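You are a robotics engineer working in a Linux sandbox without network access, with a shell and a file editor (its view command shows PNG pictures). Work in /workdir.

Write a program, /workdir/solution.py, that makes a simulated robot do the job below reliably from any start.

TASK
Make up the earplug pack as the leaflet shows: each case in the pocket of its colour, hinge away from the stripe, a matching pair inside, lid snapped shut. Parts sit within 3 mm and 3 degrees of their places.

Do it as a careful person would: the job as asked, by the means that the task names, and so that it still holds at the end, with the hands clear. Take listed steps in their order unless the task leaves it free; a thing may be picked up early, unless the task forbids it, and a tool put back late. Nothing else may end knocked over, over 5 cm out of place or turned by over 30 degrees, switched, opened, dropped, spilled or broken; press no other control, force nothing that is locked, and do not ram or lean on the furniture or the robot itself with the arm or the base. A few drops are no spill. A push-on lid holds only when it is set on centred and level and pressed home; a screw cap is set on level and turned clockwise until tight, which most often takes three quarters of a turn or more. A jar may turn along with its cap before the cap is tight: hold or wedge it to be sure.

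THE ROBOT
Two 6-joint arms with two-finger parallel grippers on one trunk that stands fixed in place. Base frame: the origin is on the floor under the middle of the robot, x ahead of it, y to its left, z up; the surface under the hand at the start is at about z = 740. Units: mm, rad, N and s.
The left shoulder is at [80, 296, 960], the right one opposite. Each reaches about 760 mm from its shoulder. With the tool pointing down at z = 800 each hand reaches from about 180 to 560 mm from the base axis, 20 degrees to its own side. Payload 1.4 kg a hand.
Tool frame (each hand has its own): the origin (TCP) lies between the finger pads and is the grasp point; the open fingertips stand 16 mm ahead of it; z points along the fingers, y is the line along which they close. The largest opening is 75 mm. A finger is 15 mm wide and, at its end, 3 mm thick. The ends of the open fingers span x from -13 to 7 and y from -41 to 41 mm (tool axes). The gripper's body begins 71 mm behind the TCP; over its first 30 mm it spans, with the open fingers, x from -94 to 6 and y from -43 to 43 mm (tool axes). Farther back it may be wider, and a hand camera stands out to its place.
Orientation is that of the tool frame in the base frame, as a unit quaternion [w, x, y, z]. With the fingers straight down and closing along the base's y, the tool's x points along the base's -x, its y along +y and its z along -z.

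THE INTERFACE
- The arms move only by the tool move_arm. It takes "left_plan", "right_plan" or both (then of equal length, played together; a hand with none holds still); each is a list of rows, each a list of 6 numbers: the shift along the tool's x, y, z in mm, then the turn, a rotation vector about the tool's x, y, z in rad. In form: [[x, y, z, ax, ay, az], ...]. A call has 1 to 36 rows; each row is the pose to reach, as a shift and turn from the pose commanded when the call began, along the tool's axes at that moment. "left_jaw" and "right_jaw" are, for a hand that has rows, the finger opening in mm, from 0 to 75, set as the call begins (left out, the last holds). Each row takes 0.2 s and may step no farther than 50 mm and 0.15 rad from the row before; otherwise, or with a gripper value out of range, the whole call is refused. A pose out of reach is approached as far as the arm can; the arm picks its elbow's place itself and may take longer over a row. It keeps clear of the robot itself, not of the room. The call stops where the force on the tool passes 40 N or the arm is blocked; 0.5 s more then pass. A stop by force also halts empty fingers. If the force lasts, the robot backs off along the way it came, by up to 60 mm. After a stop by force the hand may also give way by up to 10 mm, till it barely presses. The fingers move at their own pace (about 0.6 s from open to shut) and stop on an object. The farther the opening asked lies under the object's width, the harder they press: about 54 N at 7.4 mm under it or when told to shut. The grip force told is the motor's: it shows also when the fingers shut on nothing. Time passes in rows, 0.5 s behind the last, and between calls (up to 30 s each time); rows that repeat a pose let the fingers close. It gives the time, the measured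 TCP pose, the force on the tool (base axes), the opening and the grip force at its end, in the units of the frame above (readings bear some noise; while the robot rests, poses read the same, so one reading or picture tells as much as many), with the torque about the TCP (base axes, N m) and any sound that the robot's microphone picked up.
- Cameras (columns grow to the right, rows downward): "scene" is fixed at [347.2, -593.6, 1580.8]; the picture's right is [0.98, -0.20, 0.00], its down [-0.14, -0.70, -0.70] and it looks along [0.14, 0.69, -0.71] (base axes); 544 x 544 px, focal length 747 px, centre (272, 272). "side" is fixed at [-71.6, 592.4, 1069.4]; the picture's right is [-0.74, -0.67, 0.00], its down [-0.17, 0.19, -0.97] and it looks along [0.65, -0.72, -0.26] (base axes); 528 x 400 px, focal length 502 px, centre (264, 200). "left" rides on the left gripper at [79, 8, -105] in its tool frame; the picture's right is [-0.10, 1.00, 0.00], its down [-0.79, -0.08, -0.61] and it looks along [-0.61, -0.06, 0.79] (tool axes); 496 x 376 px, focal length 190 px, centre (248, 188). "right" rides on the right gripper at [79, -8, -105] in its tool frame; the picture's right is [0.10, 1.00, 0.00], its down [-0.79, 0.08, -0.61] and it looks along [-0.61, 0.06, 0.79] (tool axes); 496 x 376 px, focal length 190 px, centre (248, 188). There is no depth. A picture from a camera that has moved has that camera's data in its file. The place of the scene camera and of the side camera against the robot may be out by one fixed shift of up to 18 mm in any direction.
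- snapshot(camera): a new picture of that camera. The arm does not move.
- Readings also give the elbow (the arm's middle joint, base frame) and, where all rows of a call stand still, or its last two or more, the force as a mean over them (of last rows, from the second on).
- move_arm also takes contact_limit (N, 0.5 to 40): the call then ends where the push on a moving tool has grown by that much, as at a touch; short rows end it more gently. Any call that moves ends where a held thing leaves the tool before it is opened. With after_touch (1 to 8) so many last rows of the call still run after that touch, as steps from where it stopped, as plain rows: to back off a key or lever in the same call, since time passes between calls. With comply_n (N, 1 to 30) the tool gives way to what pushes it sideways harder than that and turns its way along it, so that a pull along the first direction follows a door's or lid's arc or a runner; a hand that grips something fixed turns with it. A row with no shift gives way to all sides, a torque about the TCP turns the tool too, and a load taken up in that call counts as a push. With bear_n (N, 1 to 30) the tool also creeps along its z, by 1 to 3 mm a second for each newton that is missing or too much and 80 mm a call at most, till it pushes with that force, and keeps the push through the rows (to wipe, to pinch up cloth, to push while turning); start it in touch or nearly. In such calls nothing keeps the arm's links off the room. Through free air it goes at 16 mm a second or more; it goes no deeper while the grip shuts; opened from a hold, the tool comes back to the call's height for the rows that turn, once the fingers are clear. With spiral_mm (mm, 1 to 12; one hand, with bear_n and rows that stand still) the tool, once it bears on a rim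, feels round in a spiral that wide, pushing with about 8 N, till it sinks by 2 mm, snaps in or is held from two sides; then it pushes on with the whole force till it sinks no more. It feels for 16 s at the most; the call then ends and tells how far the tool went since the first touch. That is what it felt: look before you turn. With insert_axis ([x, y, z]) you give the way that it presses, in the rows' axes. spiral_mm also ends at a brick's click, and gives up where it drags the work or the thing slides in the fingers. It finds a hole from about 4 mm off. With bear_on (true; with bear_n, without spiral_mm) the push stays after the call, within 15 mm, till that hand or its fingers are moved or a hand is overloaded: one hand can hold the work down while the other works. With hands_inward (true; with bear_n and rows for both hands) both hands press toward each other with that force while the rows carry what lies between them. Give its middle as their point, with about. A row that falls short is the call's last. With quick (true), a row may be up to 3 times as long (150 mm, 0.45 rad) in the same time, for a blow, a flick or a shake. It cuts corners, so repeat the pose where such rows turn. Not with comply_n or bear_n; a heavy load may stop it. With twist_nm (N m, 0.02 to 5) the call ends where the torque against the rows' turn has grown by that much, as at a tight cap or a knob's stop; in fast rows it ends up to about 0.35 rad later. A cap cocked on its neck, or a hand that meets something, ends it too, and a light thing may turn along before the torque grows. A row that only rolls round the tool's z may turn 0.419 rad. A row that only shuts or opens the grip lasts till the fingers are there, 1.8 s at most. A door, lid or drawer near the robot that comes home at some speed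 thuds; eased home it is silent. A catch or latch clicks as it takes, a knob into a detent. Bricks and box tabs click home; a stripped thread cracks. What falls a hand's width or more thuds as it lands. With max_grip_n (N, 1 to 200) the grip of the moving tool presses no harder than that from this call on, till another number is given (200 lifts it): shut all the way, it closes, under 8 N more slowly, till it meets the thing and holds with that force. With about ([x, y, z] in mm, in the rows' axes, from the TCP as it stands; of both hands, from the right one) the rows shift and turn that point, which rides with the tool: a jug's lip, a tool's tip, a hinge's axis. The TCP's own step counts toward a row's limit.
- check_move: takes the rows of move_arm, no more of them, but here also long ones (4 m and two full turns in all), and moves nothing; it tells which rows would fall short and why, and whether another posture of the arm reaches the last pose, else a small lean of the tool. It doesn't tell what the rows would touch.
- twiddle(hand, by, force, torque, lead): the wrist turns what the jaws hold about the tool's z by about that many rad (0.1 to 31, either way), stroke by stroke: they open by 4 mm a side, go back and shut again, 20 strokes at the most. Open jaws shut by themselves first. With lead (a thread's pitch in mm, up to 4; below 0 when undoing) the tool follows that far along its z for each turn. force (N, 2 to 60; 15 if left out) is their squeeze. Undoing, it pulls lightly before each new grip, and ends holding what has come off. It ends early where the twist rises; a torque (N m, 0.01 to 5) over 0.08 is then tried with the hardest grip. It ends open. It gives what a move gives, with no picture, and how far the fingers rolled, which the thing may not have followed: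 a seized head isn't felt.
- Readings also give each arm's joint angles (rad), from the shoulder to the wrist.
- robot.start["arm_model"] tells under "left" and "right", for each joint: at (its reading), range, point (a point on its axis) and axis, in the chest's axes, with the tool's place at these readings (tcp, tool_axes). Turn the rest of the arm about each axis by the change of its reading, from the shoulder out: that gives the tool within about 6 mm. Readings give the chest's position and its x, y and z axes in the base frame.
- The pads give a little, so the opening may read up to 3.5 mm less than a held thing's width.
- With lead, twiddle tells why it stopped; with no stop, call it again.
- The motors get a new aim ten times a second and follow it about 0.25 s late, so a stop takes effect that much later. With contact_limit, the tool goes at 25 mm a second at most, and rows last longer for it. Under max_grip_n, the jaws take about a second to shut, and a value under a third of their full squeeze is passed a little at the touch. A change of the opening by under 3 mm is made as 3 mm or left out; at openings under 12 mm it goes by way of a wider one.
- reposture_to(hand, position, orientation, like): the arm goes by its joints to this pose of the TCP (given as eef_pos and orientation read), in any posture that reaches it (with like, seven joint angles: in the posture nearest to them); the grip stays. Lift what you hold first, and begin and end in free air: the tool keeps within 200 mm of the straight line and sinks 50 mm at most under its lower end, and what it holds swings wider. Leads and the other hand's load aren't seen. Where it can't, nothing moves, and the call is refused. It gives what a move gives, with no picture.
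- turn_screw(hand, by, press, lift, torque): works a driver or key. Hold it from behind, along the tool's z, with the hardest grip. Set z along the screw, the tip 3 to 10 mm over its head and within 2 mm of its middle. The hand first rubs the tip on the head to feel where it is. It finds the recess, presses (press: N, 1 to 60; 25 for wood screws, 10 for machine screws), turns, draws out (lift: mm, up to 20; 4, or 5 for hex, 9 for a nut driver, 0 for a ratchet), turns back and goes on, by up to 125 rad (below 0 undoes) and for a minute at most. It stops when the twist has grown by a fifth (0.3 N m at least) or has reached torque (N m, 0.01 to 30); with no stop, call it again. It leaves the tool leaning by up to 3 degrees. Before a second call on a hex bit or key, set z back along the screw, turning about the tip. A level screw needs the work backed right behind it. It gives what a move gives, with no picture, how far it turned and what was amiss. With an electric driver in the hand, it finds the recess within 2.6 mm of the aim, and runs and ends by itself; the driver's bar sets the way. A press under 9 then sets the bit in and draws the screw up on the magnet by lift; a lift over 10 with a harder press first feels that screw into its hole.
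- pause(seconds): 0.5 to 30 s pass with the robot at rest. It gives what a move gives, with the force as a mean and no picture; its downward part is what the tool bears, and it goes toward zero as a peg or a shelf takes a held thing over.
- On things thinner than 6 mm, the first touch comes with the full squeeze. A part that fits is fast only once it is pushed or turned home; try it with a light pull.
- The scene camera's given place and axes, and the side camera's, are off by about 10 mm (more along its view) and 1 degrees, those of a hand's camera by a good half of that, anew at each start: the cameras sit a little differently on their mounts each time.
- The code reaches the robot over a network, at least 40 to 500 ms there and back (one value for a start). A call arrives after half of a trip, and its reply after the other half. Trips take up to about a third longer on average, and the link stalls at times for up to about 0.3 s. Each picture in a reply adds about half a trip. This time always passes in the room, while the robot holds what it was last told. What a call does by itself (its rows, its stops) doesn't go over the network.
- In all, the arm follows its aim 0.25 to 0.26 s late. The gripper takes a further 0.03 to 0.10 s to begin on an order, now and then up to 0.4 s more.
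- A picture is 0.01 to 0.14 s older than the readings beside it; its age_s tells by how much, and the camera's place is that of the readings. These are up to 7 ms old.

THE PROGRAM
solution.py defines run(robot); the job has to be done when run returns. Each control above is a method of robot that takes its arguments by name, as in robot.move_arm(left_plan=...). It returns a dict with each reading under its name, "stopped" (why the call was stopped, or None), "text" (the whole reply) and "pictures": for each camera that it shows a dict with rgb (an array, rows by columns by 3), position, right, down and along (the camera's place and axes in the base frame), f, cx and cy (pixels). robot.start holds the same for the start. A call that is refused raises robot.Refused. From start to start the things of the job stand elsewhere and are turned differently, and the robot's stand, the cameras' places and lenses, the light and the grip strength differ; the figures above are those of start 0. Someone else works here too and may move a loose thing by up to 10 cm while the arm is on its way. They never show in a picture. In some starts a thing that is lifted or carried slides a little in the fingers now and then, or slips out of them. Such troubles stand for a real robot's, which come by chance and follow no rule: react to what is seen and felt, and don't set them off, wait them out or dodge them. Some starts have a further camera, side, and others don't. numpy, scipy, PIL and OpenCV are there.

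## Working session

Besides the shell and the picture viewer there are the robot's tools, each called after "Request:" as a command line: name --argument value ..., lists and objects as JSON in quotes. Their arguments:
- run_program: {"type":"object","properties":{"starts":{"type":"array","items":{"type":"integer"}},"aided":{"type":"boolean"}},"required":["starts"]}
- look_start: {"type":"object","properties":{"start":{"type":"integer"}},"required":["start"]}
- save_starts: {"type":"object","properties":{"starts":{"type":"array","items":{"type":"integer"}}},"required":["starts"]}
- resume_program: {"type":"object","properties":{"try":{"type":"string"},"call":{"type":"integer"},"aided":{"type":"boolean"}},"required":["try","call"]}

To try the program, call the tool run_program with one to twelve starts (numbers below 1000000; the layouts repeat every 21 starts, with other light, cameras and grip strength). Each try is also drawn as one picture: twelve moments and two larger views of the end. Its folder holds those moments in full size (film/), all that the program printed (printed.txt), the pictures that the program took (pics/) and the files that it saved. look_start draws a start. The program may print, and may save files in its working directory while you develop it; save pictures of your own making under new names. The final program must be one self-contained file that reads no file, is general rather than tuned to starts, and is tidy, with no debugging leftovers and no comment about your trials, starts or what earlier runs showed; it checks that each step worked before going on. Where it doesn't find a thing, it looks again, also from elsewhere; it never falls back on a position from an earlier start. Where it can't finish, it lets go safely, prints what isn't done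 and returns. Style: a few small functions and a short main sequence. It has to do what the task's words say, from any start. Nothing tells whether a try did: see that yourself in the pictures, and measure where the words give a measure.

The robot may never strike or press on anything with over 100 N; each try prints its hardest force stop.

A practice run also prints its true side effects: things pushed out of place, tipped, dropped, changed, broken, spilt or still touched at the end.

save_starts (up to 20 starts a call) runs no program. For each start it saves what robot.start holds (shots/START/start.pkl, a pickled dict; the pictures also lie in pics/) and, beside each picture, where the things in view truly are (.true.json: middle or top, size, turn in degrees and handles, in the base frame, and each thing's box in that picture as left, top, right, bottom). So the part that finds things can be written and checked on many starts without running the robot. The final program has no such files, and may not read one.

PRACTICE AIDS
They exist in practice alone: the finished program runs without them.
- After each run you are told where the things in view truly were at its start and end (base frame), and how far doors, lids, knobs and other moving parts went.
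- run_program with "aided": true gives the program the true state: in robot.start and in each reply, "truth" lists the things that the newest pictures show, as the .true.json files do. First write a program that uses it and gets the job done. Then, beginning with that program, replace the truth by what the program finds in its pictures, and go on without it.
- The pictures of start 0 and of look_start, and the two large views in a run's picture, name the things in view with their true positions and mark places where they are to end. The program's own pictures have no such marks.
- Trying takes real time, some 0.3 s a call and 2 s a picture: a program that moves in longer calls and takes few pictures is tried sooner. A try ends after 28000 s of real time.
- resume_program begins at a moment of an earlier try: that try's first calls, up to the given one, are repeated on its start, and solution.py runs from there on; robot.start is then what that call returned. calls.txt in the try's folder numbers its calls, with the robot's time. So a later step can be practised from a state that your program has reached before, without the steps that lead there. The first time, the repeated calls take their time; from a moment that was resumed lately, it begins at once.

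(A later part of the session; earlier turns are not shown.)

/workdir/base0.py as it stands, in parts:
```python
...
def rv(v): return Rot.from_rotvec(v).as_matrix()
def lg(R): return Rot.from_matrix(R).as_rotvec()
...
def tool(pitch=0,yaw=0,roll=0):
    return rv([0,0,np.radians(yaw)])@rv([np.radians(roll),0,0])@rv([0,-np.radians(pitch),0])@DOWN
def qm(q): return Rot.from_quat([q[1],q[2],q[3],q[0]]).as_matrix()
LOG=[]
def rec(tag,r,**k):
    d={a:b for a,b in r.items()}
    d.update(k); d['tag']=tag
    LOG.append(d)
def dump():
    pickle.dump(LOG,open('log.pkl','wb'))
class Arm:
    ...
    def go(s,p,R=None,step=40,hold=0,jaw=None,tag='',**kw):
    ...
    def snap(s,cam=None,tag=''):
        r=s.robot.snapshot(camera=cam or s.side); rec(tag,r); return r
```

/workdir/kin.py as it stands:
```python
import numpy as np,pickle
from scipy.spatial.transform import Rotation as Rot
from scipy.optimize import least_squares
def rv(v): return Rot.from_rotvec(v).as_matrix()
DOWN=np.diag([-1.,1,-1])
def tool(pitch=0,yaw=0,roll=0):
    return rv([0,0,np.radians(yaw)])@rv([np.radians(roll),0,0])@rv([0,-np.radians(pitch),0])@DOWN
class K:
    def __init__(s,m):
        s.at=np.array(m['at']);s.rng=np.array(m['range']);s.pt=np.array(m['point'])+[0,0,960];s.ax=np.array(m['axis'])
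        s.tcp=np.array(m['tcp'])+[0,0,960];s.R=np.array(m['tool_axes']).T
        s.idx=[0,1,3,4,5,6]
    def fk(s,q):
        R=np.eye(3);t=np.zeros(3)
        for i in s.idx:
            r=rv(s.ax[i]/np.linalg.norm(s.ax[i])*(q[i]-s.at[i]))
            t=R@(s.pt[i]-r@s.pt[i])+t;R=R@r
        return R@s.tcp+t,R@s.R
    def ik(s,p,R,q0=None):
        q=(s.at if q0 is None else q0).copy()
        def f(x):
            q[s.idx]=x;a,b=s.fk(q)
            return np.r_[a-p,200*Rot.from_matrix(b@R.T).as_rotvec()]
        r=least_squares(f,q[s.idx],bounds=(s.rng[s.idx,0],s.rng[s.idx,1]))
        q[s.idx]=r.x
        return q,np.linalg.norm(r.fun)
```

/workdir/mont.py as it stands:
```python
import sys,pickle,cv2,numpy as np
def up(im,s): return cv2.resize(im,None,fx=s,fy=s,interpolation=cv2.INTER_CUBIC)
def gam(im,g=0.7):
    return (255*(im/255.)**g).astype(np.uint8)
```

View /workdir/runs/004_start0/film.png

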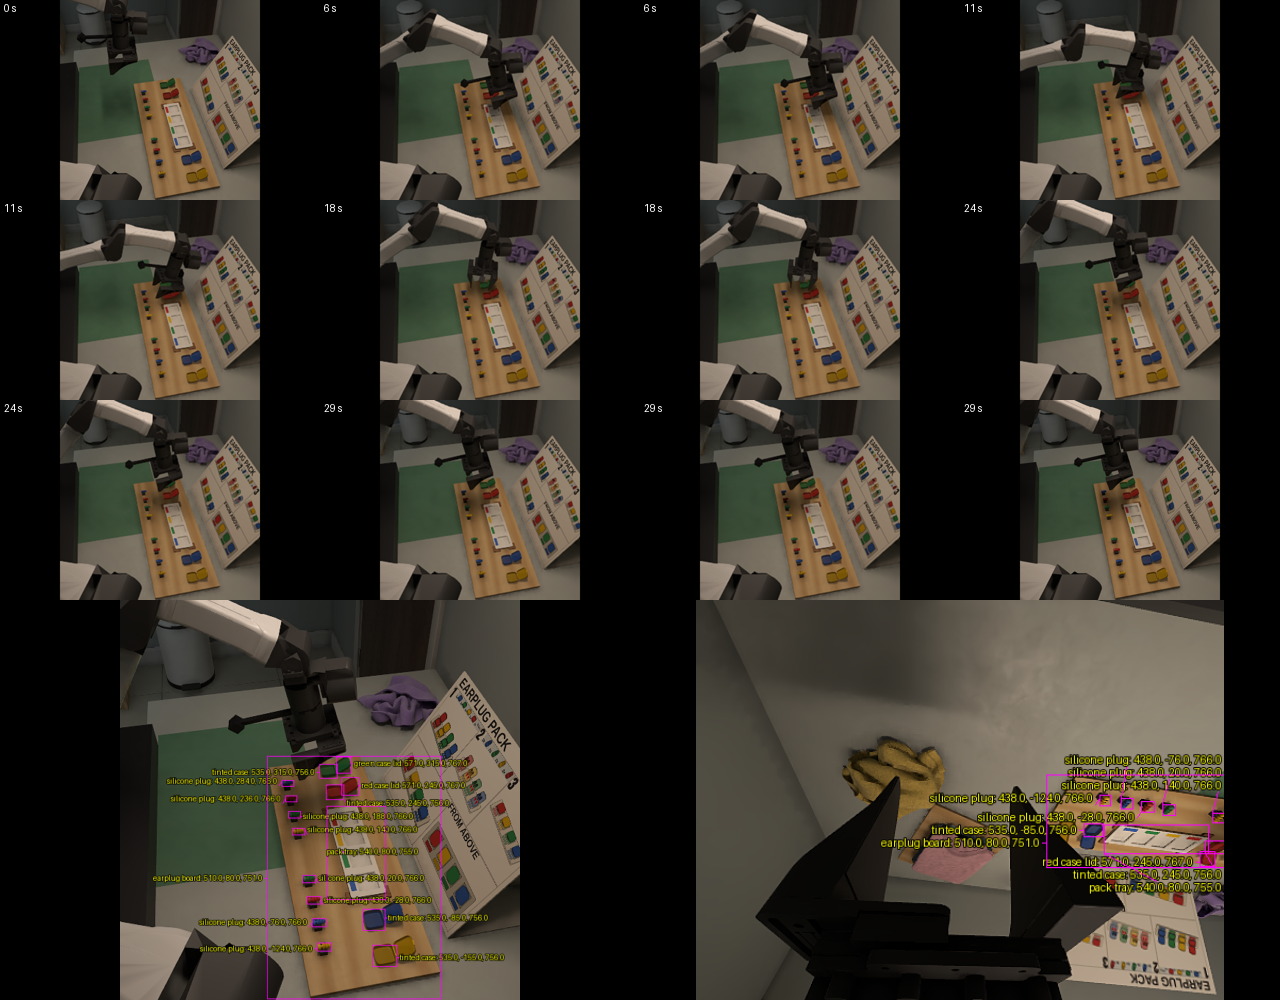

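```bash
cd /workdir; cat >> mont.py <<'EOF'
def grid(ims,n,s=1):
    ims=[up(i,s) if s!=1 else i for i in ims]
    while len(ims)%n: ims.append(np.zeros_like(ims[0]))
    return np.vstack([np.hstack(ims[r*n:r*n+n]) for r in range(len(ims)//n)])
def pics(run,cam=None):
    L=pickle.load(open(f'runs/{run}/log.pkl','rb'))
    return [(d,p) for d in L[1:] for c,p in d.get('pictures',{}).items() if cam in(None,c)]
EOF
python3 -c "
from mont import *
P=[p['rgb'][:,:,::-1] for d,p in pics('004_start0')]
cv2.imwrite('v/a.png',grid(P[:6],2,1.7))
cv2.imwrite('v/b.png',grid(P[6:],2,1.7))
"
```

```text
(no output)
```

View /workdir/v/a.png

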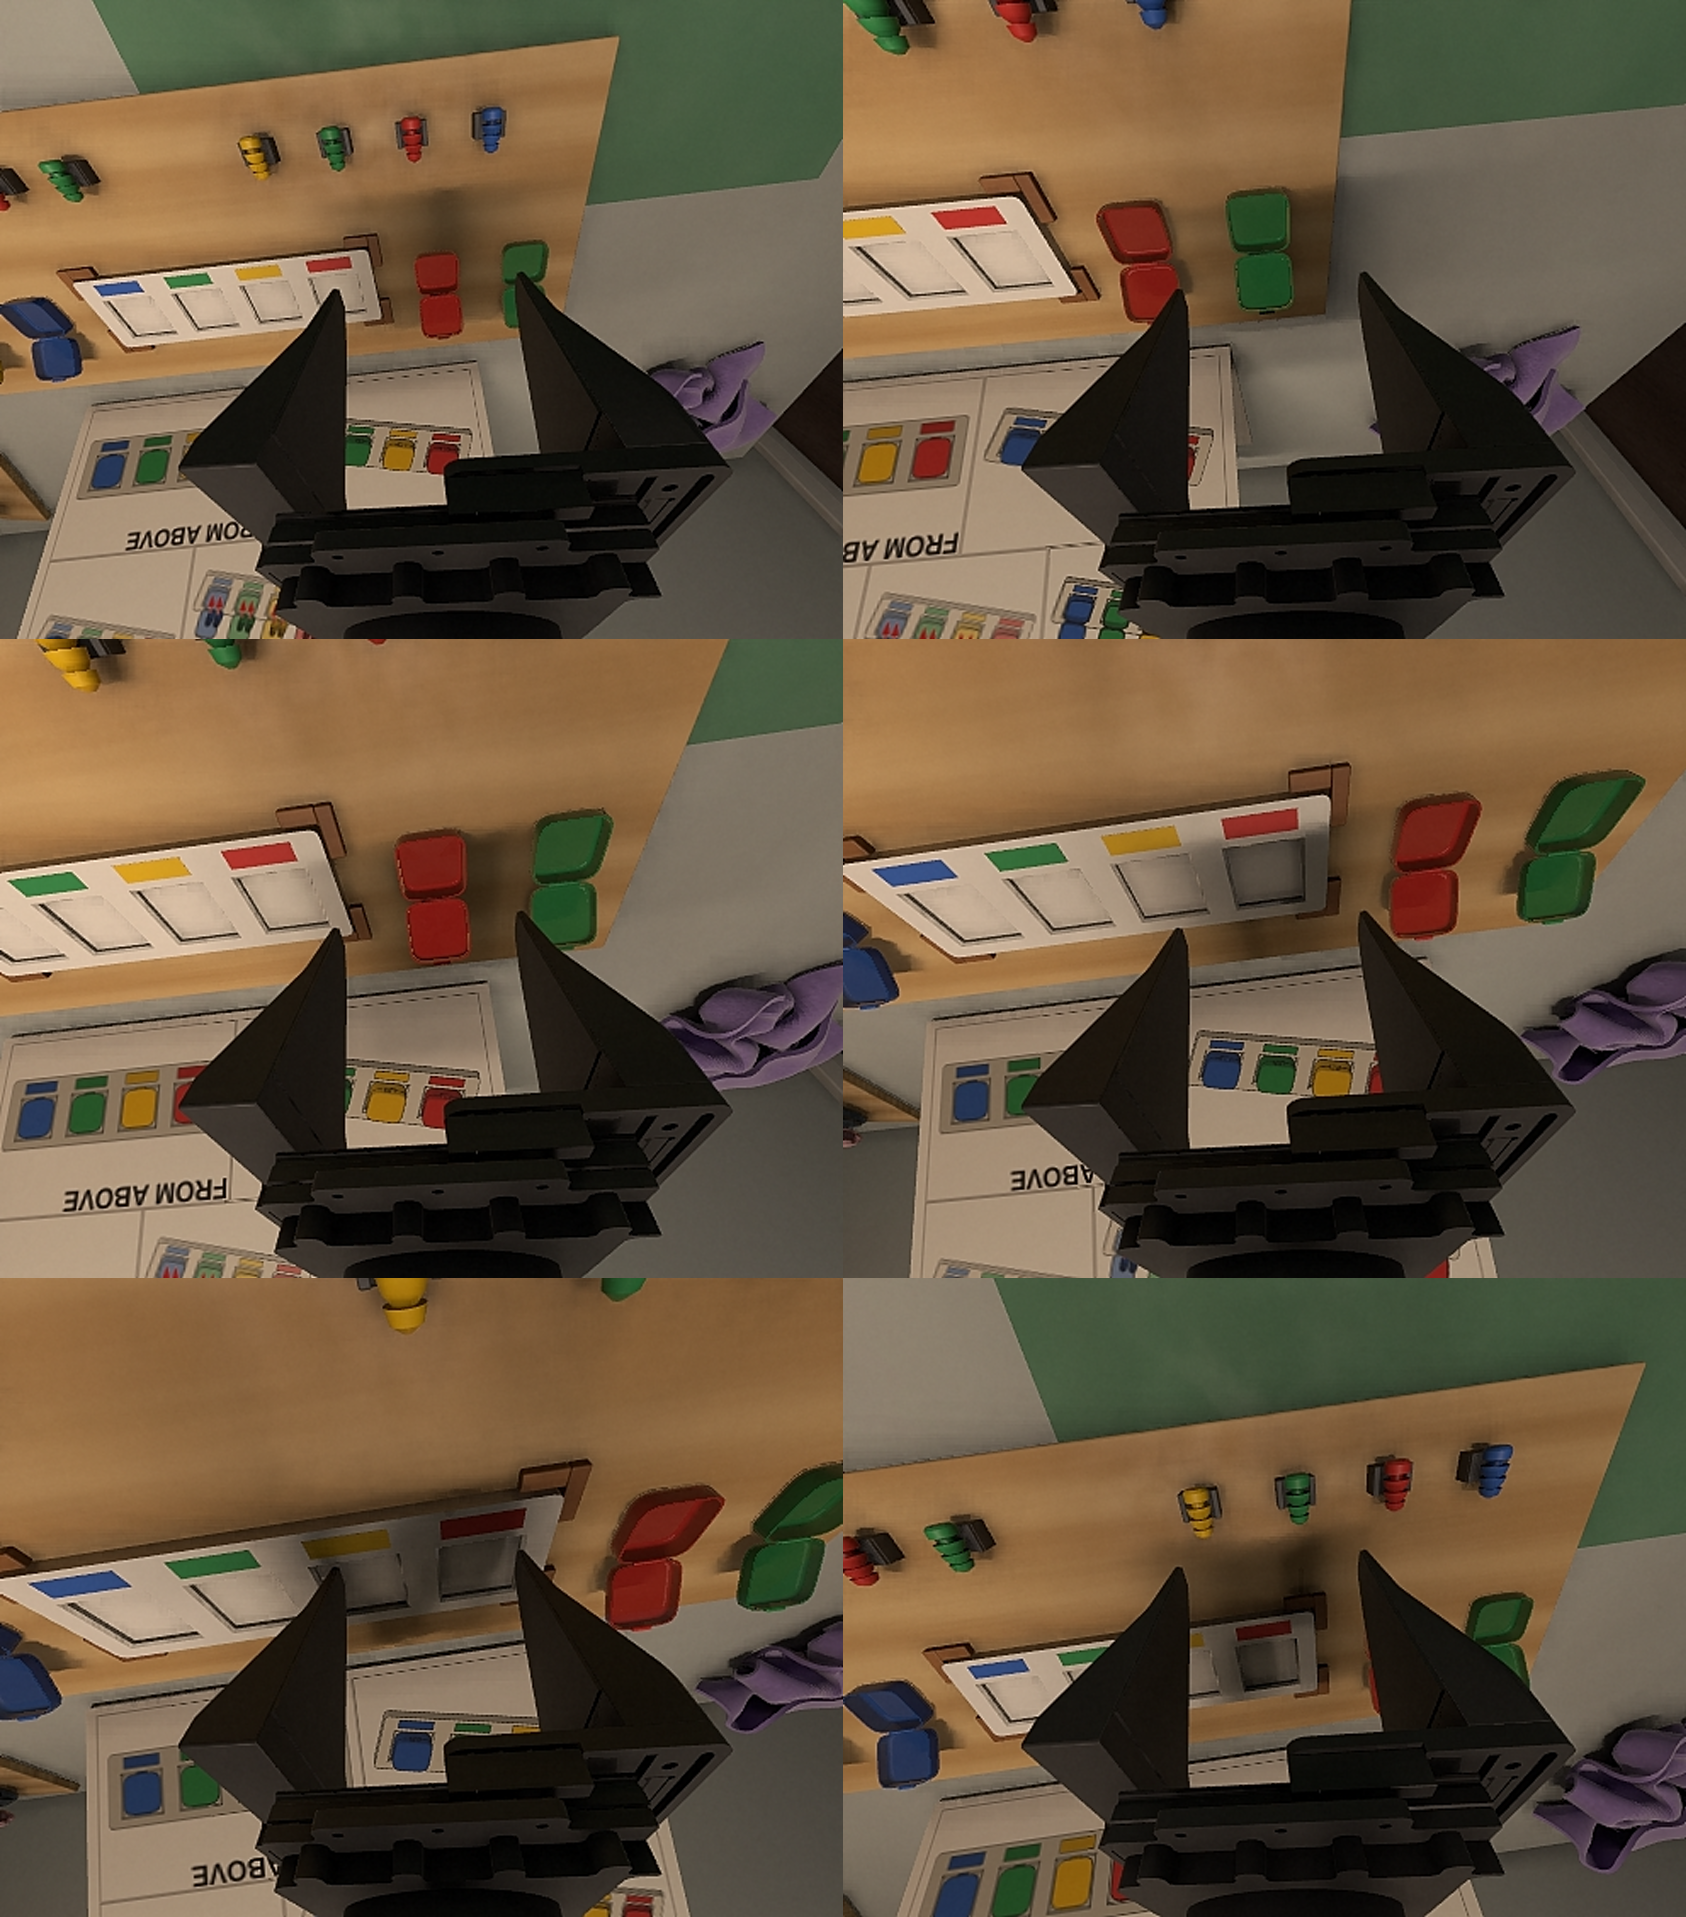

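View /workdir/v/b.png

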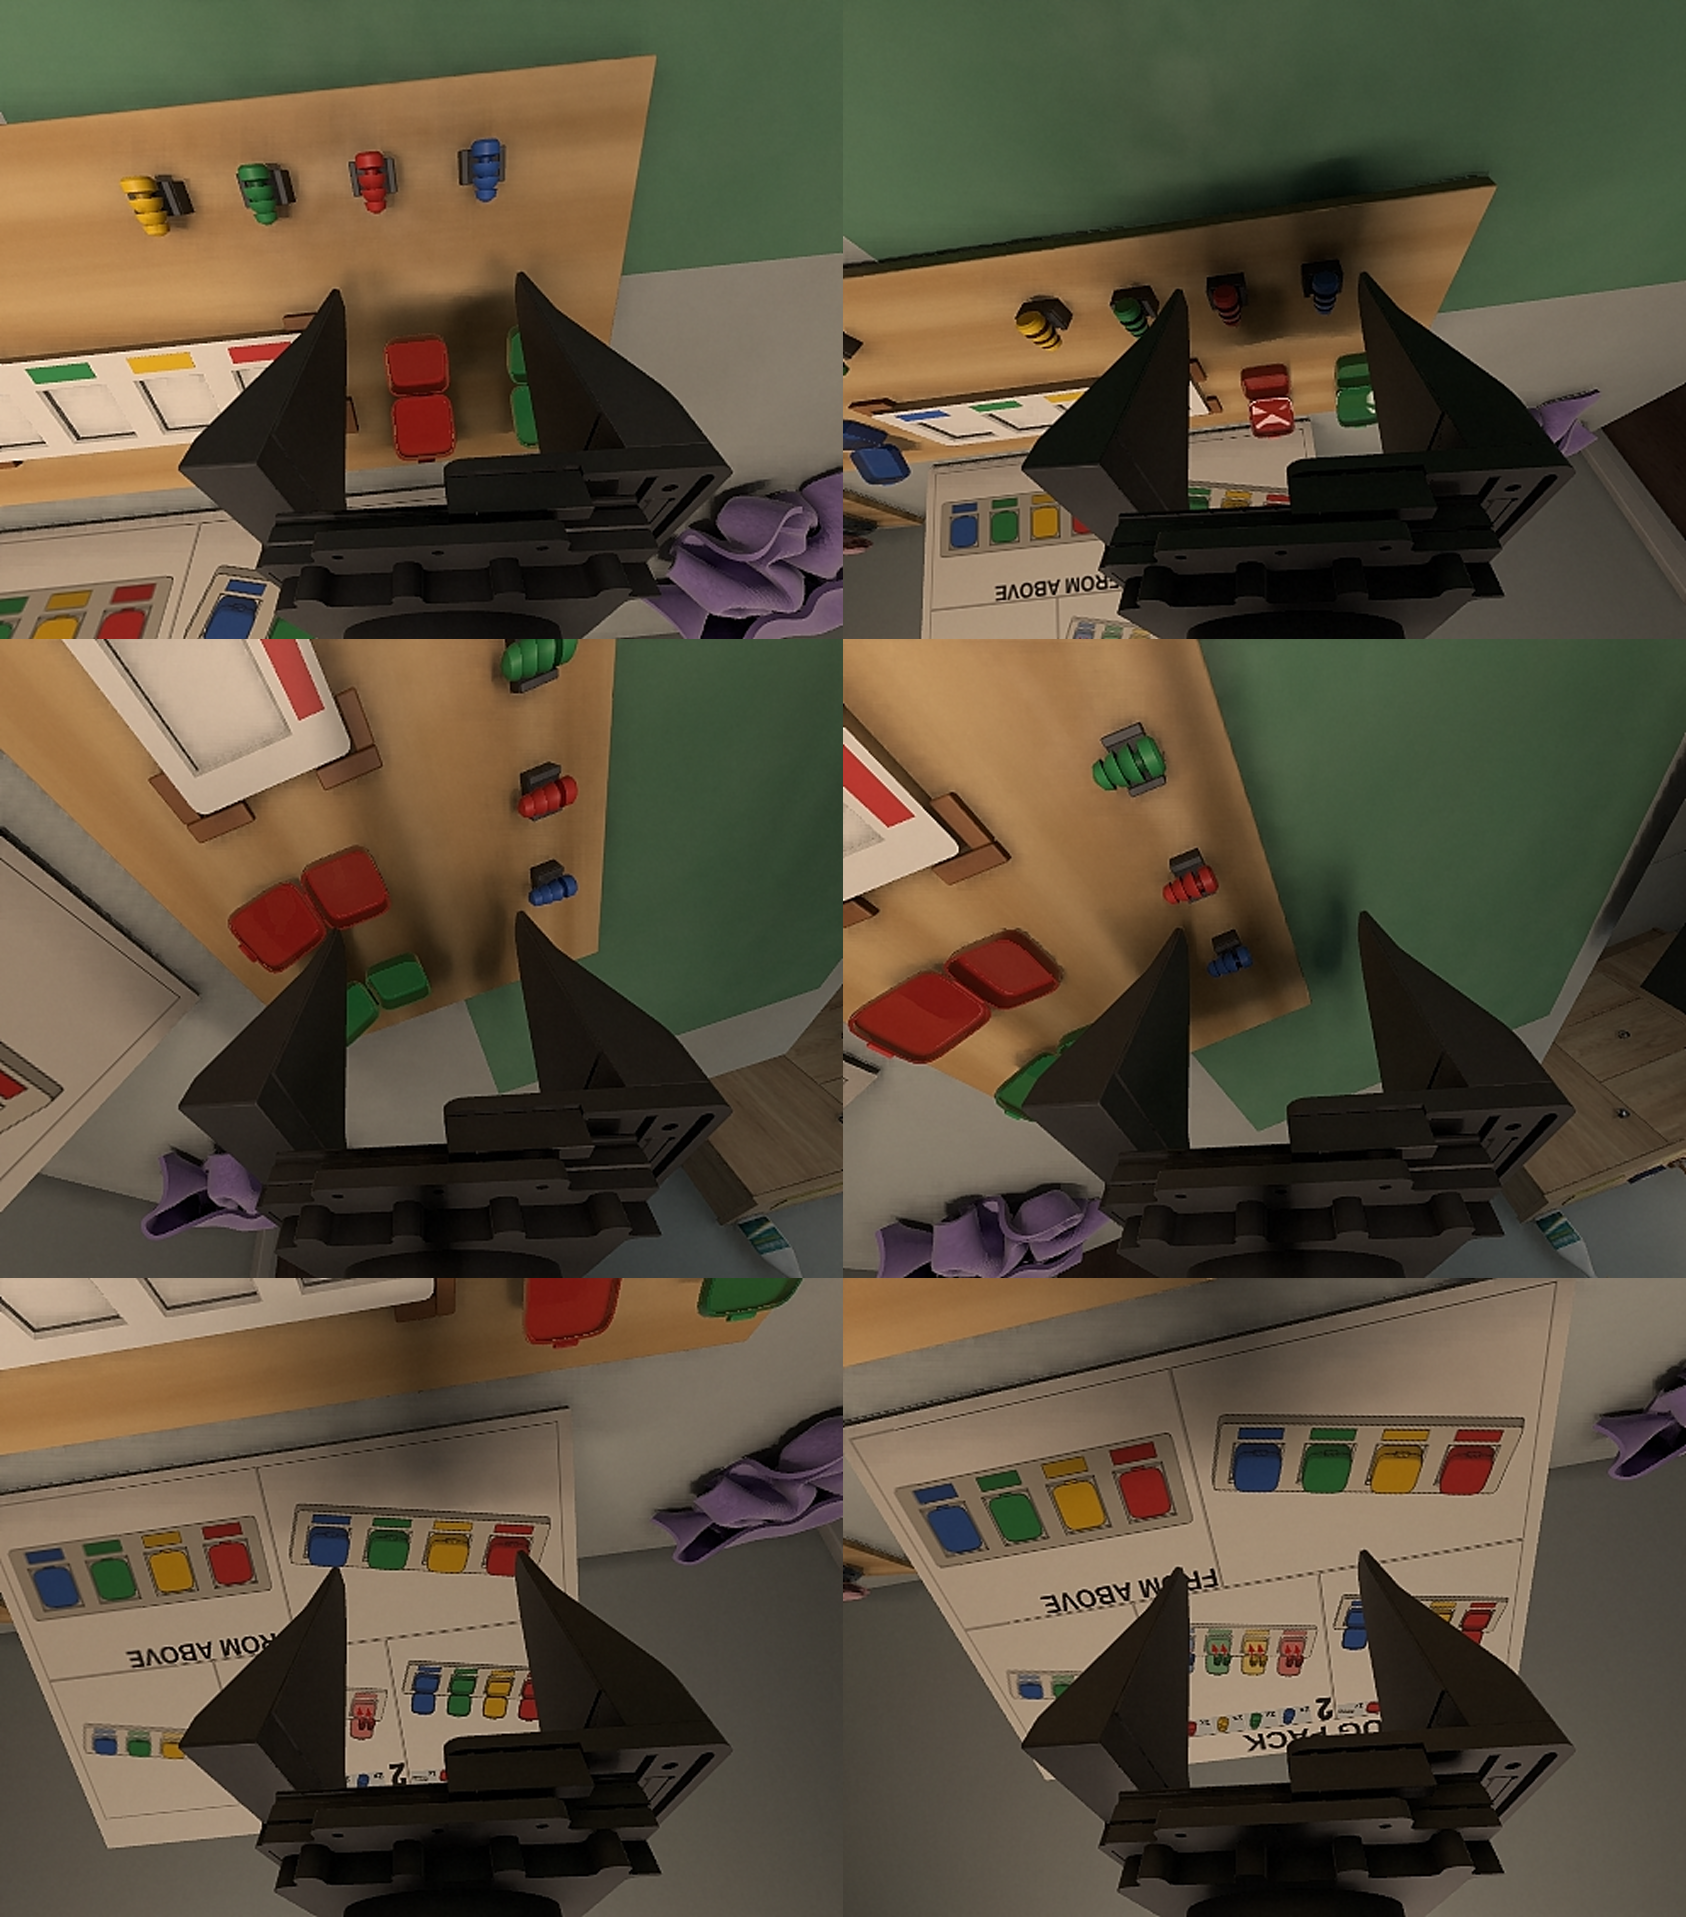

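```bash
cd /workdir; python3 -c "
from kin import *
from base0 import qm,lg
np.set_printoptions(precision=3,suppress=True,linewidth=200)
L=pickle.load(open('runs/004_start0/log.pkl','rb'))
k=K(L[0]['arm_model']['left'])
print([a for a in L[1]])
for d in L[1:]:
    if 'cmd' not in d: continue
    q=np.array(d['left_joint angles']);p,R=k.fk(q)
    qc,e=k.ik(d['cmd'][1],d['cmd'][2],q)
    print(d['tag'],'fk err',p-d['left_eef_pos'],np.degrees(lg(R@qm(d['left_orientation']).T)),'q-qc',(q-qc)[k.idx], 'q',q[k.idx])
"
cat > e2.py <<'EOF'
from scipy.optimize import least_squares
class K:
    def __init__(s,m):
        s.at=np.array(m['at']);s.rng=np.array(m['range']);s.pt=np.array(m['point'])+[0,0,960];s.ax=np.array(m['axis'])
        s.tcp=np.array(m['tcp'])+[0,0,960];s.R=np.array(m['tool_axes']).T
        u,_,v=np.linalg.svd(s.R);s.R=u@v
        s.idx=[0,1,3,4,5,6]
    def fk(s,q):
        R=np.eye(3);t=np.zeros(3)
        for i in s.idx:
            r=rv(s.ax[i]/np.linalg.norm(s.ax[i])*(q[i]-s.at[i]))
            t=R@(s.pt[i]-r@s.pt[i])+t;R=R@r
        return R@s.tcp+t,R@s.R
    def ik(s,p,R,q0=None):
        q=(s.at if q0 is None else q0).copy()
        def f(x):
            q[s.idx]=x;a,b=s.fk(q)
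            return np.r_[a-p,200*lg(b@R.T)]
        r=least_squares(f,q[s.idx],bounds=(s.rng[s.idx,0],s.rng[s.idx,1]))
        q[s.idx]=r.x
        return q,np.linalg.norm(r.fun)
def run(robot):
    rec('start',robot.start)
    L=Arm(robot,'left');k=K(robot.start['arm_model']['left'])
    t=time.time()
    L.go([450,150,900],tool(25),step=20,tag='a')
    L.go([520,100,860],tool(25),step=10,tag='a')
    q0,_=k.ik(L.p,L.R)
    def goq(q,tag,**kw):
        p,R=k.fk(q);L.go(p,R,tag=tag,**kw);LOG[-1]['qc']=q.copy()
    goq(q0,'rest');goq(q0,'rest',hold=10)
    r=robot.pause(seconds=5);rec('pause',r,qc=q0.copy())
    amp=np.array([1,1,0,1,2,2,2.])
    seq=list(np.arange(1,7))+list(np.arange(5,-7,-1))+list(np.arange(-5,1))
    for a in seq: goq(q0+a*0.008*amp*np.array([1,-1,1,-1,1,1,1]),'tri')
    L.snap()
    for a in [8,-8,4,-4,6,0]:
        goq(q0+a*0.008*amp*np.array([1,-1,1,-1,1,1,1]),'jump')
        goq(q0+a*0.008*amp*np.array([1,-1,1,-1,1,1,1]),'jump2',hold=4)
    for a in np.arange(1,17)*0.25: goq(q0-a*0.008*amp*np.array([1,-1,1,-1,1,1,1]),'fine')
    print(time.time()-t)
    dump()
EOF
cat base0.py e2.py > solution.py
```

```text
['stopped', 'text', 'clock', 'left_eef_pos', 'left_orientation', 'left_force', 'left_wrist_torque', 'left_gripper_width', 'left_grip_force', 'left_joint angles', 'left_elbow', 'right_eef_pos', 'right_orientation', 'right_force', 'right_wrist_torque', 'right_gripper_width', 'right_grip_force', 'right_joint angles', 'right_elbow', "left joints allow a turn about the tool's z of", 'chest position', 'chest axes', 'truth', 'pictures', 'cmd', 'tag']
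a fk err [-0.195 -0.034  0.163] [-0.039  0.077 -0.042] q-qc [ 0.008 -0.014  0.01  -0.027  0.01   0.013] q [0.147 0.827 1.042 1.241 1.581 0.152]
b fk err [0.144 0.135 0.217] [ 0.009 -0.009 -0.128] q-qc [ 0.    -0.017  0.005  0.031  0.014  0.023] q [-0.03   0.922  1.042  1.021  1.58  -0.007]
c fk err [0.002 0.451 0.19 ] [0.063 0.054 0.128] q-qc [ 0.008 -0.021 -0.018  0.023 -0.01  -0.021] q [0.12  0.934 1.091 0.927 1.58  0.089]
d fk err [ 0.246  0.065 -0.033] [ 0.053 -0.101  0.023] q-qc [ 0.004 -0.021  0.008  0.019 -0.015 -0.02 ] q [0.283 0.958 1.054 0.883 1.627 0.25 ]
e fk err [0.119 0.102 0.328] [ 0.008  0.002 -0.009] q-qc [-0.043  0.051 -0.051  0.125 -0.042 -0.041] q [0.358 0.956 1.203 0.702 1.695 0.326]
f fk err [0.11  0.172 0.158] [-0.06  -0.045  0.057] q-qc [-0.044  0.068 -0.101  0.138  0.003 -0.053] q [0.295 1.03  0.991 1.225 1.574 0.286]
g fk err [ 0.079 -0.204 -0.022] [-0.017 -0.07  -0.015] q-qc [-0.028  0.093 -0.122  0.05   0.015 -0.015] q [0.101 1.225 0.688 1.422 1.564 0.112]
h fk err [-0.307  0.181 -0.141] [-0.093  0.077 -0.004] q-qc [-0.044  0.047 -0.087  0.225 -0.029 -0.057] q [0.138 0.478 1.997 0.421 1.618 0.108]
i fk err [-0.446  0.408  0.132] [-0.021  0.026  0.115] q-qc [-0.021  0.05  -0.095  0.105  0.003 -0.03 ] q [0.108 0.639 1.485 0.73  1.618 0.091]
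j fk err [ 0.1    0.106 -0.185] [-0.02   0.109  0.03 ] q-qc [-0.018  0.063 -0.103  0.139  0.04  -0.075] q [0.007 0.962 1.107 1.171 1.611 1.346]
k fk err [0.629 0.017 0.348] [-0.008 -0.16   0.047] q-qc [-0.027  0.126 -0.156  0.147  0.035 -0.051] q [0.019 0.892 1.129 1.237 1.606 1.391]
l fk err [0.07  0.327 0.203] [0.07  0.092 0.111] q-qc [-0.035  0.084 -0.095  0.208  0.035 -0.057] q [0.019 0.682 1.649 1.007 1.606 1.393]
m fk err [ 0.036 -0.256 -0.341] [-0.012 -0.039 -0.074] q-qc [-0.029  0.087 -0.113  0.168 -0.    -0.007] q [0.202 0.674 1.347 0.923 1.649 0.211]
n fk err [-0.059  0.046  0.301] [ 0.043 -0.026 -0.015] q-qc [-0.027  0.053 -0.079  0.177 -0.05  -0.016] q [0.26  0.784 1.218 0.525 1.723 0.19 ]
o fk err [-0.177  0.045 -0.536] [ 0.009  0.048 -0.019] q-qc [-0.019  0.042 -0.064  0.154 -0.067 -0.024] q [0.384 0.815 1.185 0.354 1.831 0.216]
p fk err [0.221 0.104 0.261] [-0.11   0.02   0.044] q-qc [-0.031  0.113 -0.143  0.139 -0.003 -0.033] q [0.23  0.497 1.539 0.876 1.656 0.213]
```

Request:
run_program --starts '[0,2]'

```text
start 0: the program ran to its end; ended at 67 s after 58 calls; force stops 0; side effects: none; picture: runs/005_start0/film.png
truly, at the start (base frame, mm): tinted case middle [535.0, 245.0, 756.0], turned -90.0 degrees; silicone plug middle [438.0, -28.0, 766.0], turned -90.0 degrees; silicone plug middle [438.0, 236.0, 766.0], turned -90.0 degrees; tinted case middle [535.0, -155.0, 756.0], turned -90.0 degrees; silicone plug middle [438.0, 140.0, 766.0], turned -90.0 degrees; silicone plug middle [438.0, -124.0, 766.0], turned -90.0 degrees; tinted case middle [535.0, 315.0, 756.0], turned -90.0 degrees; silicone plug middle [438.0, 188.0, 766.0], turned -90.0 degrees; silicone plug middle [438.0, 20.0, 766.0], turned -90.0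 degrees; tinted case middle [535.0, -85.0, 756.0], turned -90.0 degrees; silicone plug middle [438.0, -76.0, 766.0], turned -90.0 degrees; silicone plug middle [438.0, 284.0, 766.0], turned -90.0 degrees; red case lid middle [571.0, 245.0, 767.0], turned to 146.3 degrees (shut 0.0, open 170.0); green case lid middle [571.0, 315.0, 767.0], turned to 146.3 degrees (shut 0.0, open 170.0); earplug board middle [510.0, 80.0, 751.0], turned -90.0 degrees; yellow pyjama top middle [480.0, -566.0, 768.0], its own corners (two of the hem, then the upper outer ends) [[417.0, -548.0, 742.0], [446.0, -635.0, 742.0], [476.0, -662.0, 741.0], [436.0, -483.0, 741.0]], the middle of its top edge [580.0, -586.0, 742.0], 20% lying open
truly, at the end (base frame, mm): tinted case middle [535.0, 245.0, 756.0], turned -90.0 degrees; silicone plug middle [438.0, -28.0, 766.0], turned -90.0 degrees; silicone plug middle [438.0, 236.0, 766.0], turned -90.0 degrees; tinted case middle [535.0, -155.0, 756.0], turned -90.0 degrees; silicone plug middle [438.0, 140.0, 766.0], turned -90.0 degrees; silicone plug middle [438.0, -124.0, 766.0], turned -90.0 degrees; tinted case middle [535.0, 315.0, 756.0], turned -90.0 degrees; silicone plug middle [438.0, 188.0, 766.0], turned -90.0 degrees; silicone plug middle [438.0, 20.0, 766.0], turned -90.0 degrees; tinted case middle [535.0, -85.0, 756.0], turned -90.0 degrees; silicone plug middle [438.0, -76.0, 766.0], turned -90.0 degrees; silicone plug middle [438.0, 284.0, 766.0], turned -90.0 degrees; pack tray middle [540.0, 80.0, 755.0], turned -90.0 degrees; earplug board middle [510.0, 80.0, 751.0], turned -90.0 degrees; red case lid middle [571.0, 245.0, 767.0], turned to 146.3 degrees (shut 0.0, open 170.0); blue case lid middle [571.0, -85.0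, 767.0], turned to 146.3 degrees (shut 0.0, open 170.0)
truly, parts that move: red case lid turns from 0 (shut) to 170 (open) degrees: 146.3 at the start, 146.3 to 146.3 on the way, 146.3 at the end; green case lid turns from 0 (shut) to 170 (open) degrees: 146.3 at the start, 146.3 to 146.3 on the way, 146.3 at the end; blue case lid turns from 0 (shut) to 170 (open) degrees: 146.3 at the start, 146.3 to 146.3 on the way, 146.3 at the end
0.76  1.48] F [0.7, 0.5, 2.0] w 74.9 None []
jump2 left t 47.4 cmd [524. 107. 838.] err [ 1.6 -0.2 12.2] [-0.37 -0.87  0.53] F [-1.0, -0.5, 2.4] w 74.9 None []
jump left t 48.5 cmd [512.1  90.8 893.8] err [ -1.2  -4.4 -16.7] [-0.43  1.68 -1.93] F [1.1, 0.0, -2.7] w 74.9 None []
jump2 left t 50.1 cmd [512.1  90.8 893.8] err [ -2.8  -1.3 -14. ] [ 0.13  1.66 -0.85] F [0.8, -0.6, -2.2] w 74.9 None []
jump left t 51.0 cmd [520. 100. 860.] err [ 1.1  1.  14.8] [ 0.21 -1.01  1.69] F [1.2, 0.8, 3.7] w 74.9 None []
jump2 left t 52.8 cmd [520. 100. 860.] err [ 2.3 -0.8 13.9] [-0.42 -1.13  0.85] F [0.9, -0.1, 1.9] w 74.9 None []
fine left t 53.8 cmd [520.3 100.4 858.6] err [ 2.6 -0.8 15.2] [-0.3  -1.33  0.92] F [-0.5, 0.0, 2.2] w 74.9 None []
fine left t 54.7 cmd [520.6 100.8 857.2] err [ 2.5 -2.  16. ] [-0.3  -1.3   0.96] F [0.4, -0.2, 3.0] w 74.9 None []
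fine left t 55.6 cmd [520.8 101.3 855.8] err [ 2.3 -2.3 15.1] [-0.33 -1.27  0.65] F [0.0, 0.2, 3.1] w 74.9 None []
fine left t 56.5 cmd [521.1 101.7 854.5] err [ 2. -3. 15.] [-0.27 -1.22  0.47] F [-0.5, -1.0, 2.7] w 74.9 None []
fine left t 57.4 cmd [521.4 102.1 853.1] err [ 1.8 -3.5 15.3] [-0.24 -1.31  0.41] F [-0.8, -0.5, 2.2] w 74.9 None []
fine left t 58.2 cmd [521.6 102.5 851.7] err [ 1.8 -3.6 15. ] [-0.14 -1.39  0.6 ] F [-0.9, -1.2, 2.1] w 74.9 None []
fine left t 59.1 cmd [521.9 103.  850.3] err [ 2.  -3.4 15.6] [-0.2  -1.47  0.4 ] F [-0.9, -1.4, 3.5] w 74.9 None []
fine left t 60.0 cmd [522.1 103.4 848.9] err [ 1.7 -2.4 14.8] [-0.55 -1.21  0.48] F [-0.3, -0.8, 2.1] w 74.9 None []
fine left t 60.8 cmd [522.4 103.8 847.6] err [ 1.3 -2.6 13.8] [-0.2  -1.29  0.6 ] F [-0.7, 0.2, 2.1] w 74.9 None []
fine left t 61.8 cmd [522.6 104.3 846.2] err [ 1.  -2.4 12.7] [-0.11 -0.9   0.31] F [-1.6, 0.1, 1.4] w 74.9 None []
fine left t 62.7 cmd [522.9 104.7 844.8] err [ 1.9 -3.1 13.8] [-0.16 -1.34  0.59] F [-0.8, -0.6, 2.3] w 74.9 None []
fine left t 63.5 cmd [523.1 105.2 843.5] err [ 1.9 -3.4 14.2] [-0.15 -1.42  0.64] F [-2.1, -0.2, 2.1] w 74.9 None []
fine left t 64.4 cmd [523.4 105.6 842.1] err [ 1.9 -3.1 14.8] [-0.06 -1.36  0.35] F [0.1, -0.7, 2.7] w 74.9 None []
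fine left t 65.3 cmd [523.6 106.  840.7] err [ 1.9 -3.7 15.4] [-0.3  -1.31  0.46] F [1.3, -0.7, 3.5] w 74.9 None []
fine left t 66.2 cmd [523.8 106.5 839.4] err [ 2.6 -3.7 15.2] [-0.53 -1.27  0.57] F [0.5, -0.1, 2.5] w 74.9 None []
fine left t 67.0 cmd [524. 107. 838.] err [ 1.8 -3.9 14.9] [-0.32 -1.23  0.78] F [0.9, -1.6, 1.8] w 74.9 None []
48.81882309913635

start 2: the program ran to its end; ended at 63 s after 58 calls; force stops 0; side effects: none; picture: runs/005_start2/film.png
truly, at the start (base frame, mm): tinted case middle [535.0, 245.0, 756.0], turned -90.0 degrees; silicone plug middle [438.0, -28.0, 766.0], turned -90.0 degrees; silicone plug middle [438.0, 236.0, 766.0], turned -90.0 degrees; tinted case middle [535.0, -155.0, 756.0], turned -90.0 degrees; silicone plug middle [438.0, 140.0, 766.0], turned -90.0 degrees; silicone plug middle [438.0, -124.0, 766.0], turned -90.0 degrees; tinted case middle [535.0, 315.0, 756.0], turned -90.0 degrees; silicone plug middle [438.0, 188.0, 766.0], turned -90.0 degrees; silicone plug middle [438.0, 20.0, 766.0], turned -90.0 degrees; tinted case middle [535.0, -85.0, 756.0], turned -90.0 degrees; silicone plug middle [438.0, -76.0, 766.0], turned -90.0 degrees; silicone plug middle [438.0, 284.0, 766.0], turned -90.0 degrees; yellow pyjama top middle [480.0, -566.0, 768.0], its own corners (two of the hem, then the upper outer ends) [[417.0, -548.0, 742.0], [446.0, -635.0, 742.0], [476.0, -662.0, 741.0], [436.0, -484.0, 741.0]], the middle of its top edge [580.0, -588.0, 742.0], 20% lying open; red case lid middle [571.0, 245.0, 767.0], turned to 146.3 degrees (shut 0.0, open 170.0); earplug board middle [510.0, 80.0, 751.0], turned -90.0 degrees; green case lid middle [571.0, 315.0, 767.0], turned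 to 146.3 degrees (shut 0.0, open 170.0)
truly, at the end (base frame, mm): tinted case middle [535.0, 245.0, 756.0], turned -90.0 degrees; silicone plug middle [438.0, -28.0, 766.0], turned -90.0 degrees; silicone plug middle [438.0, 236.0, 766.0], turned -90.0 degrees; tinted case middle [535.0, -155.0, 756.0], turned -90.0 degrees; silicone plug middle [438.0, 140.0, 766.0], turned -90.0 degrees; silicone plug middle [438.0, -124.0, 766.0], turned -90.0 degrees; tinted case middle [535.0, 315.0, 756.0], turned -90.0 degrees; silicone plug middle [438.0, 188.0, 766.0], turned -90.0 degrees; silicone plug middle [438.0, 20.0, 766.0], turned -90.0 degrees; tinted case middle [535.0, -85.0, 756.0], turned -90.0 degrees; silicone plug middle [438.0, -76.0, 766.0], turned -90.0 degrees; silicone plug middle [438.0, 284.0, 766.0], turned -90.0 degrees; pack tray middle [540.0, 80.0, 755.0], turned -90.0 degrees; earplug board middle [510.0, 80.0, 751.0], turned -90.0 degrees; red case lid middle [571.0, 245.0, 767.0], turned to 146.3 degrees (shut 0.0, open 170.0); blue case lid middle [571.0, -85.0, 767.0], turned to 146.3 degrees (shut 0.0, open 170.0)
truly, parts that move: red case lid turns from 0 (shut) to 170 (open) degrees: 146.3 at the start, 146.3 to 146.3 on the way, 146.3 at the end; green case lid turns from 0 (shut) to 170 (open) degrees: 146.3 at the start, 146.3 to 146.3 on the way, 146.3 at the end; blue case lid turns from 0 (shut) to 170 (open) degrees: 146.3 at the start, 146.3 to 146.3 on the way, 146.3 at the end
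0.3, -0.6, 4.0] w 74.9 None []
jump2 left t 44.9 cmd [524.  106.9 838. ] err [ 2.6 -0.  10.8] [-0.4  -1.01  0.64] F [1.2, -0.6, 1.7] w 74.9 None []
jump left t 46.0 cmd [512.1  90.8 893.8] err [  1.2  -1.3 -14.8] [-0.58  1.2  -1.75] F [-0.1, -0.3, -2.0] w 74.9 None []
jump2 left t 47.5 cmd [512.1  90.8 893.8] err [ -0.7   1.8 -12.4] [ 0.11  1.43 -0.75] F [-0.4, 0.3, -2.1] w 74.9 None []
jump left t 48.4 cmd [520. 100. 860.] err [-0.5  3.5 11.6] [ 0.3  -0.54  1.83] F [-0.6, 0.1, 2.3] w 74.9 None []
jump2 left t 50.0 cmd [520. 100. 860.] err [ 1.9  1.2 12. ] [-0.4  -1.13  0.73] F [-1.0, -0.5, 1.9] w 74.9 None []
fine left t 51.0 cmd [520.3 100.4 858.6] err [ 2.6  0.2 13.2] [-0.3  -1.44  0.92] F [-1.3, 0.3, 2.0] w 74.9 None []
fine left t 51.8 cmd [520.6 100.8 857.2] err [ 1.5  0.1 11.9] [-0.25 -1.05  0.74] F [-1.4, 0.3, 2.4] w 74.9 None []
fine left t 52.6 cmd [520.8 101.3 855.8] err [ 1.2 -0.8 12. ] [-0.15 -1.03  0.92] F [-2.3, 0.5, 1.6] w 74.9 None []
fine left t 53.4 cmd [521.1 101.7 854.5] err [ 1.5 -1.4 13.4] [-0.07 -1.11  0.64] F [-1.7, 0.1, 1.8] w 74.9 None []
fine left t 54.4 cmd [521.4 102.1 853.1] err [ 1.9 -2.1 14.6] [-0.18 -1.31  0.66] F [-2.4, 1.2, 3.0] w 74.9 None []
fine left t 55.2 cmd [521.6 102.5 851.7] err [ 1.8 -3.  13.7] [-0.17 -1.28  0.71] F [0.2, -0.8, 3.0] w 74.9 None []
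fine left t 56.2 cmd [521.9 103.  850.3] err [ 1.  -1.7 10.4] [-0.13 -0.89  0.64] F [-2.9, -0.2, 1.4] w 74.9 None []
fine left t 57.0 cmd [522.1 103.4 848.9] err [ 0.7 -2.  11.7] [-0.01 -0.97  0.71] F [-1.4, -1.1, 0.9] w 74.9 None []
fine left t 57.8 cmd [522.4 103.8 847.6] err [ 2.4 -1.1 12.8] [-0.31 -1.18  0.58] F [-0.9, -0.1, 2.6] w 74.9 None []
fine left t 58.6 cmd [522.6 104.3 846.2] err [ 3.1 -2.  14.4] [-0.42 -1.37  0.6 ] F [-0.2, -0.5, 2.2] w 74.9 None []
fine left t 59.4 cmd [522.9 104.7 844.8] err [ 2.2 -2.4 14.1] [-0.29 -1.45  0.68] F [0.7, -0.2, 2.0] w 74.9 None []
fine left t 60.2 cmd [523.1 105.2 843.5] err [ 2.6 -2.7 14.8] [-0.42 -1.41  0.81] F [-0.4, -1.0, 2.1] w 74.9 None []
fine left t 61.0 cmd [523.4 105.6 842.1] err [ 1.7 -2.  12.9] [-0.3  -1.02  0.41] F [-1.4, -0.2, 1.9] w 74.9 None []
fine left t 61.8 cmd [523.6 106.  840.7] err [ 2.5 -2.7 14.4] [-0.32 -1.31  0.57] F [-0.4, -1.5, 3.0] w 74.9 None []
fine left t 62.6 cmd [523.8 106.5 839.4] err [ 2.7 -3.2 14.5] [-0.31 -1.39  0.62] F [0.0, -0.2, 2.8] w 74.9 None []
fine left t 63.4 cmd [524.  106.9 838. ] err [ 2.3 -3.1 14.8] [-0.29 -1.34  0.67] F [0.5, -1.0, 2.5] w 74.9 None []
46.483192443847656
```

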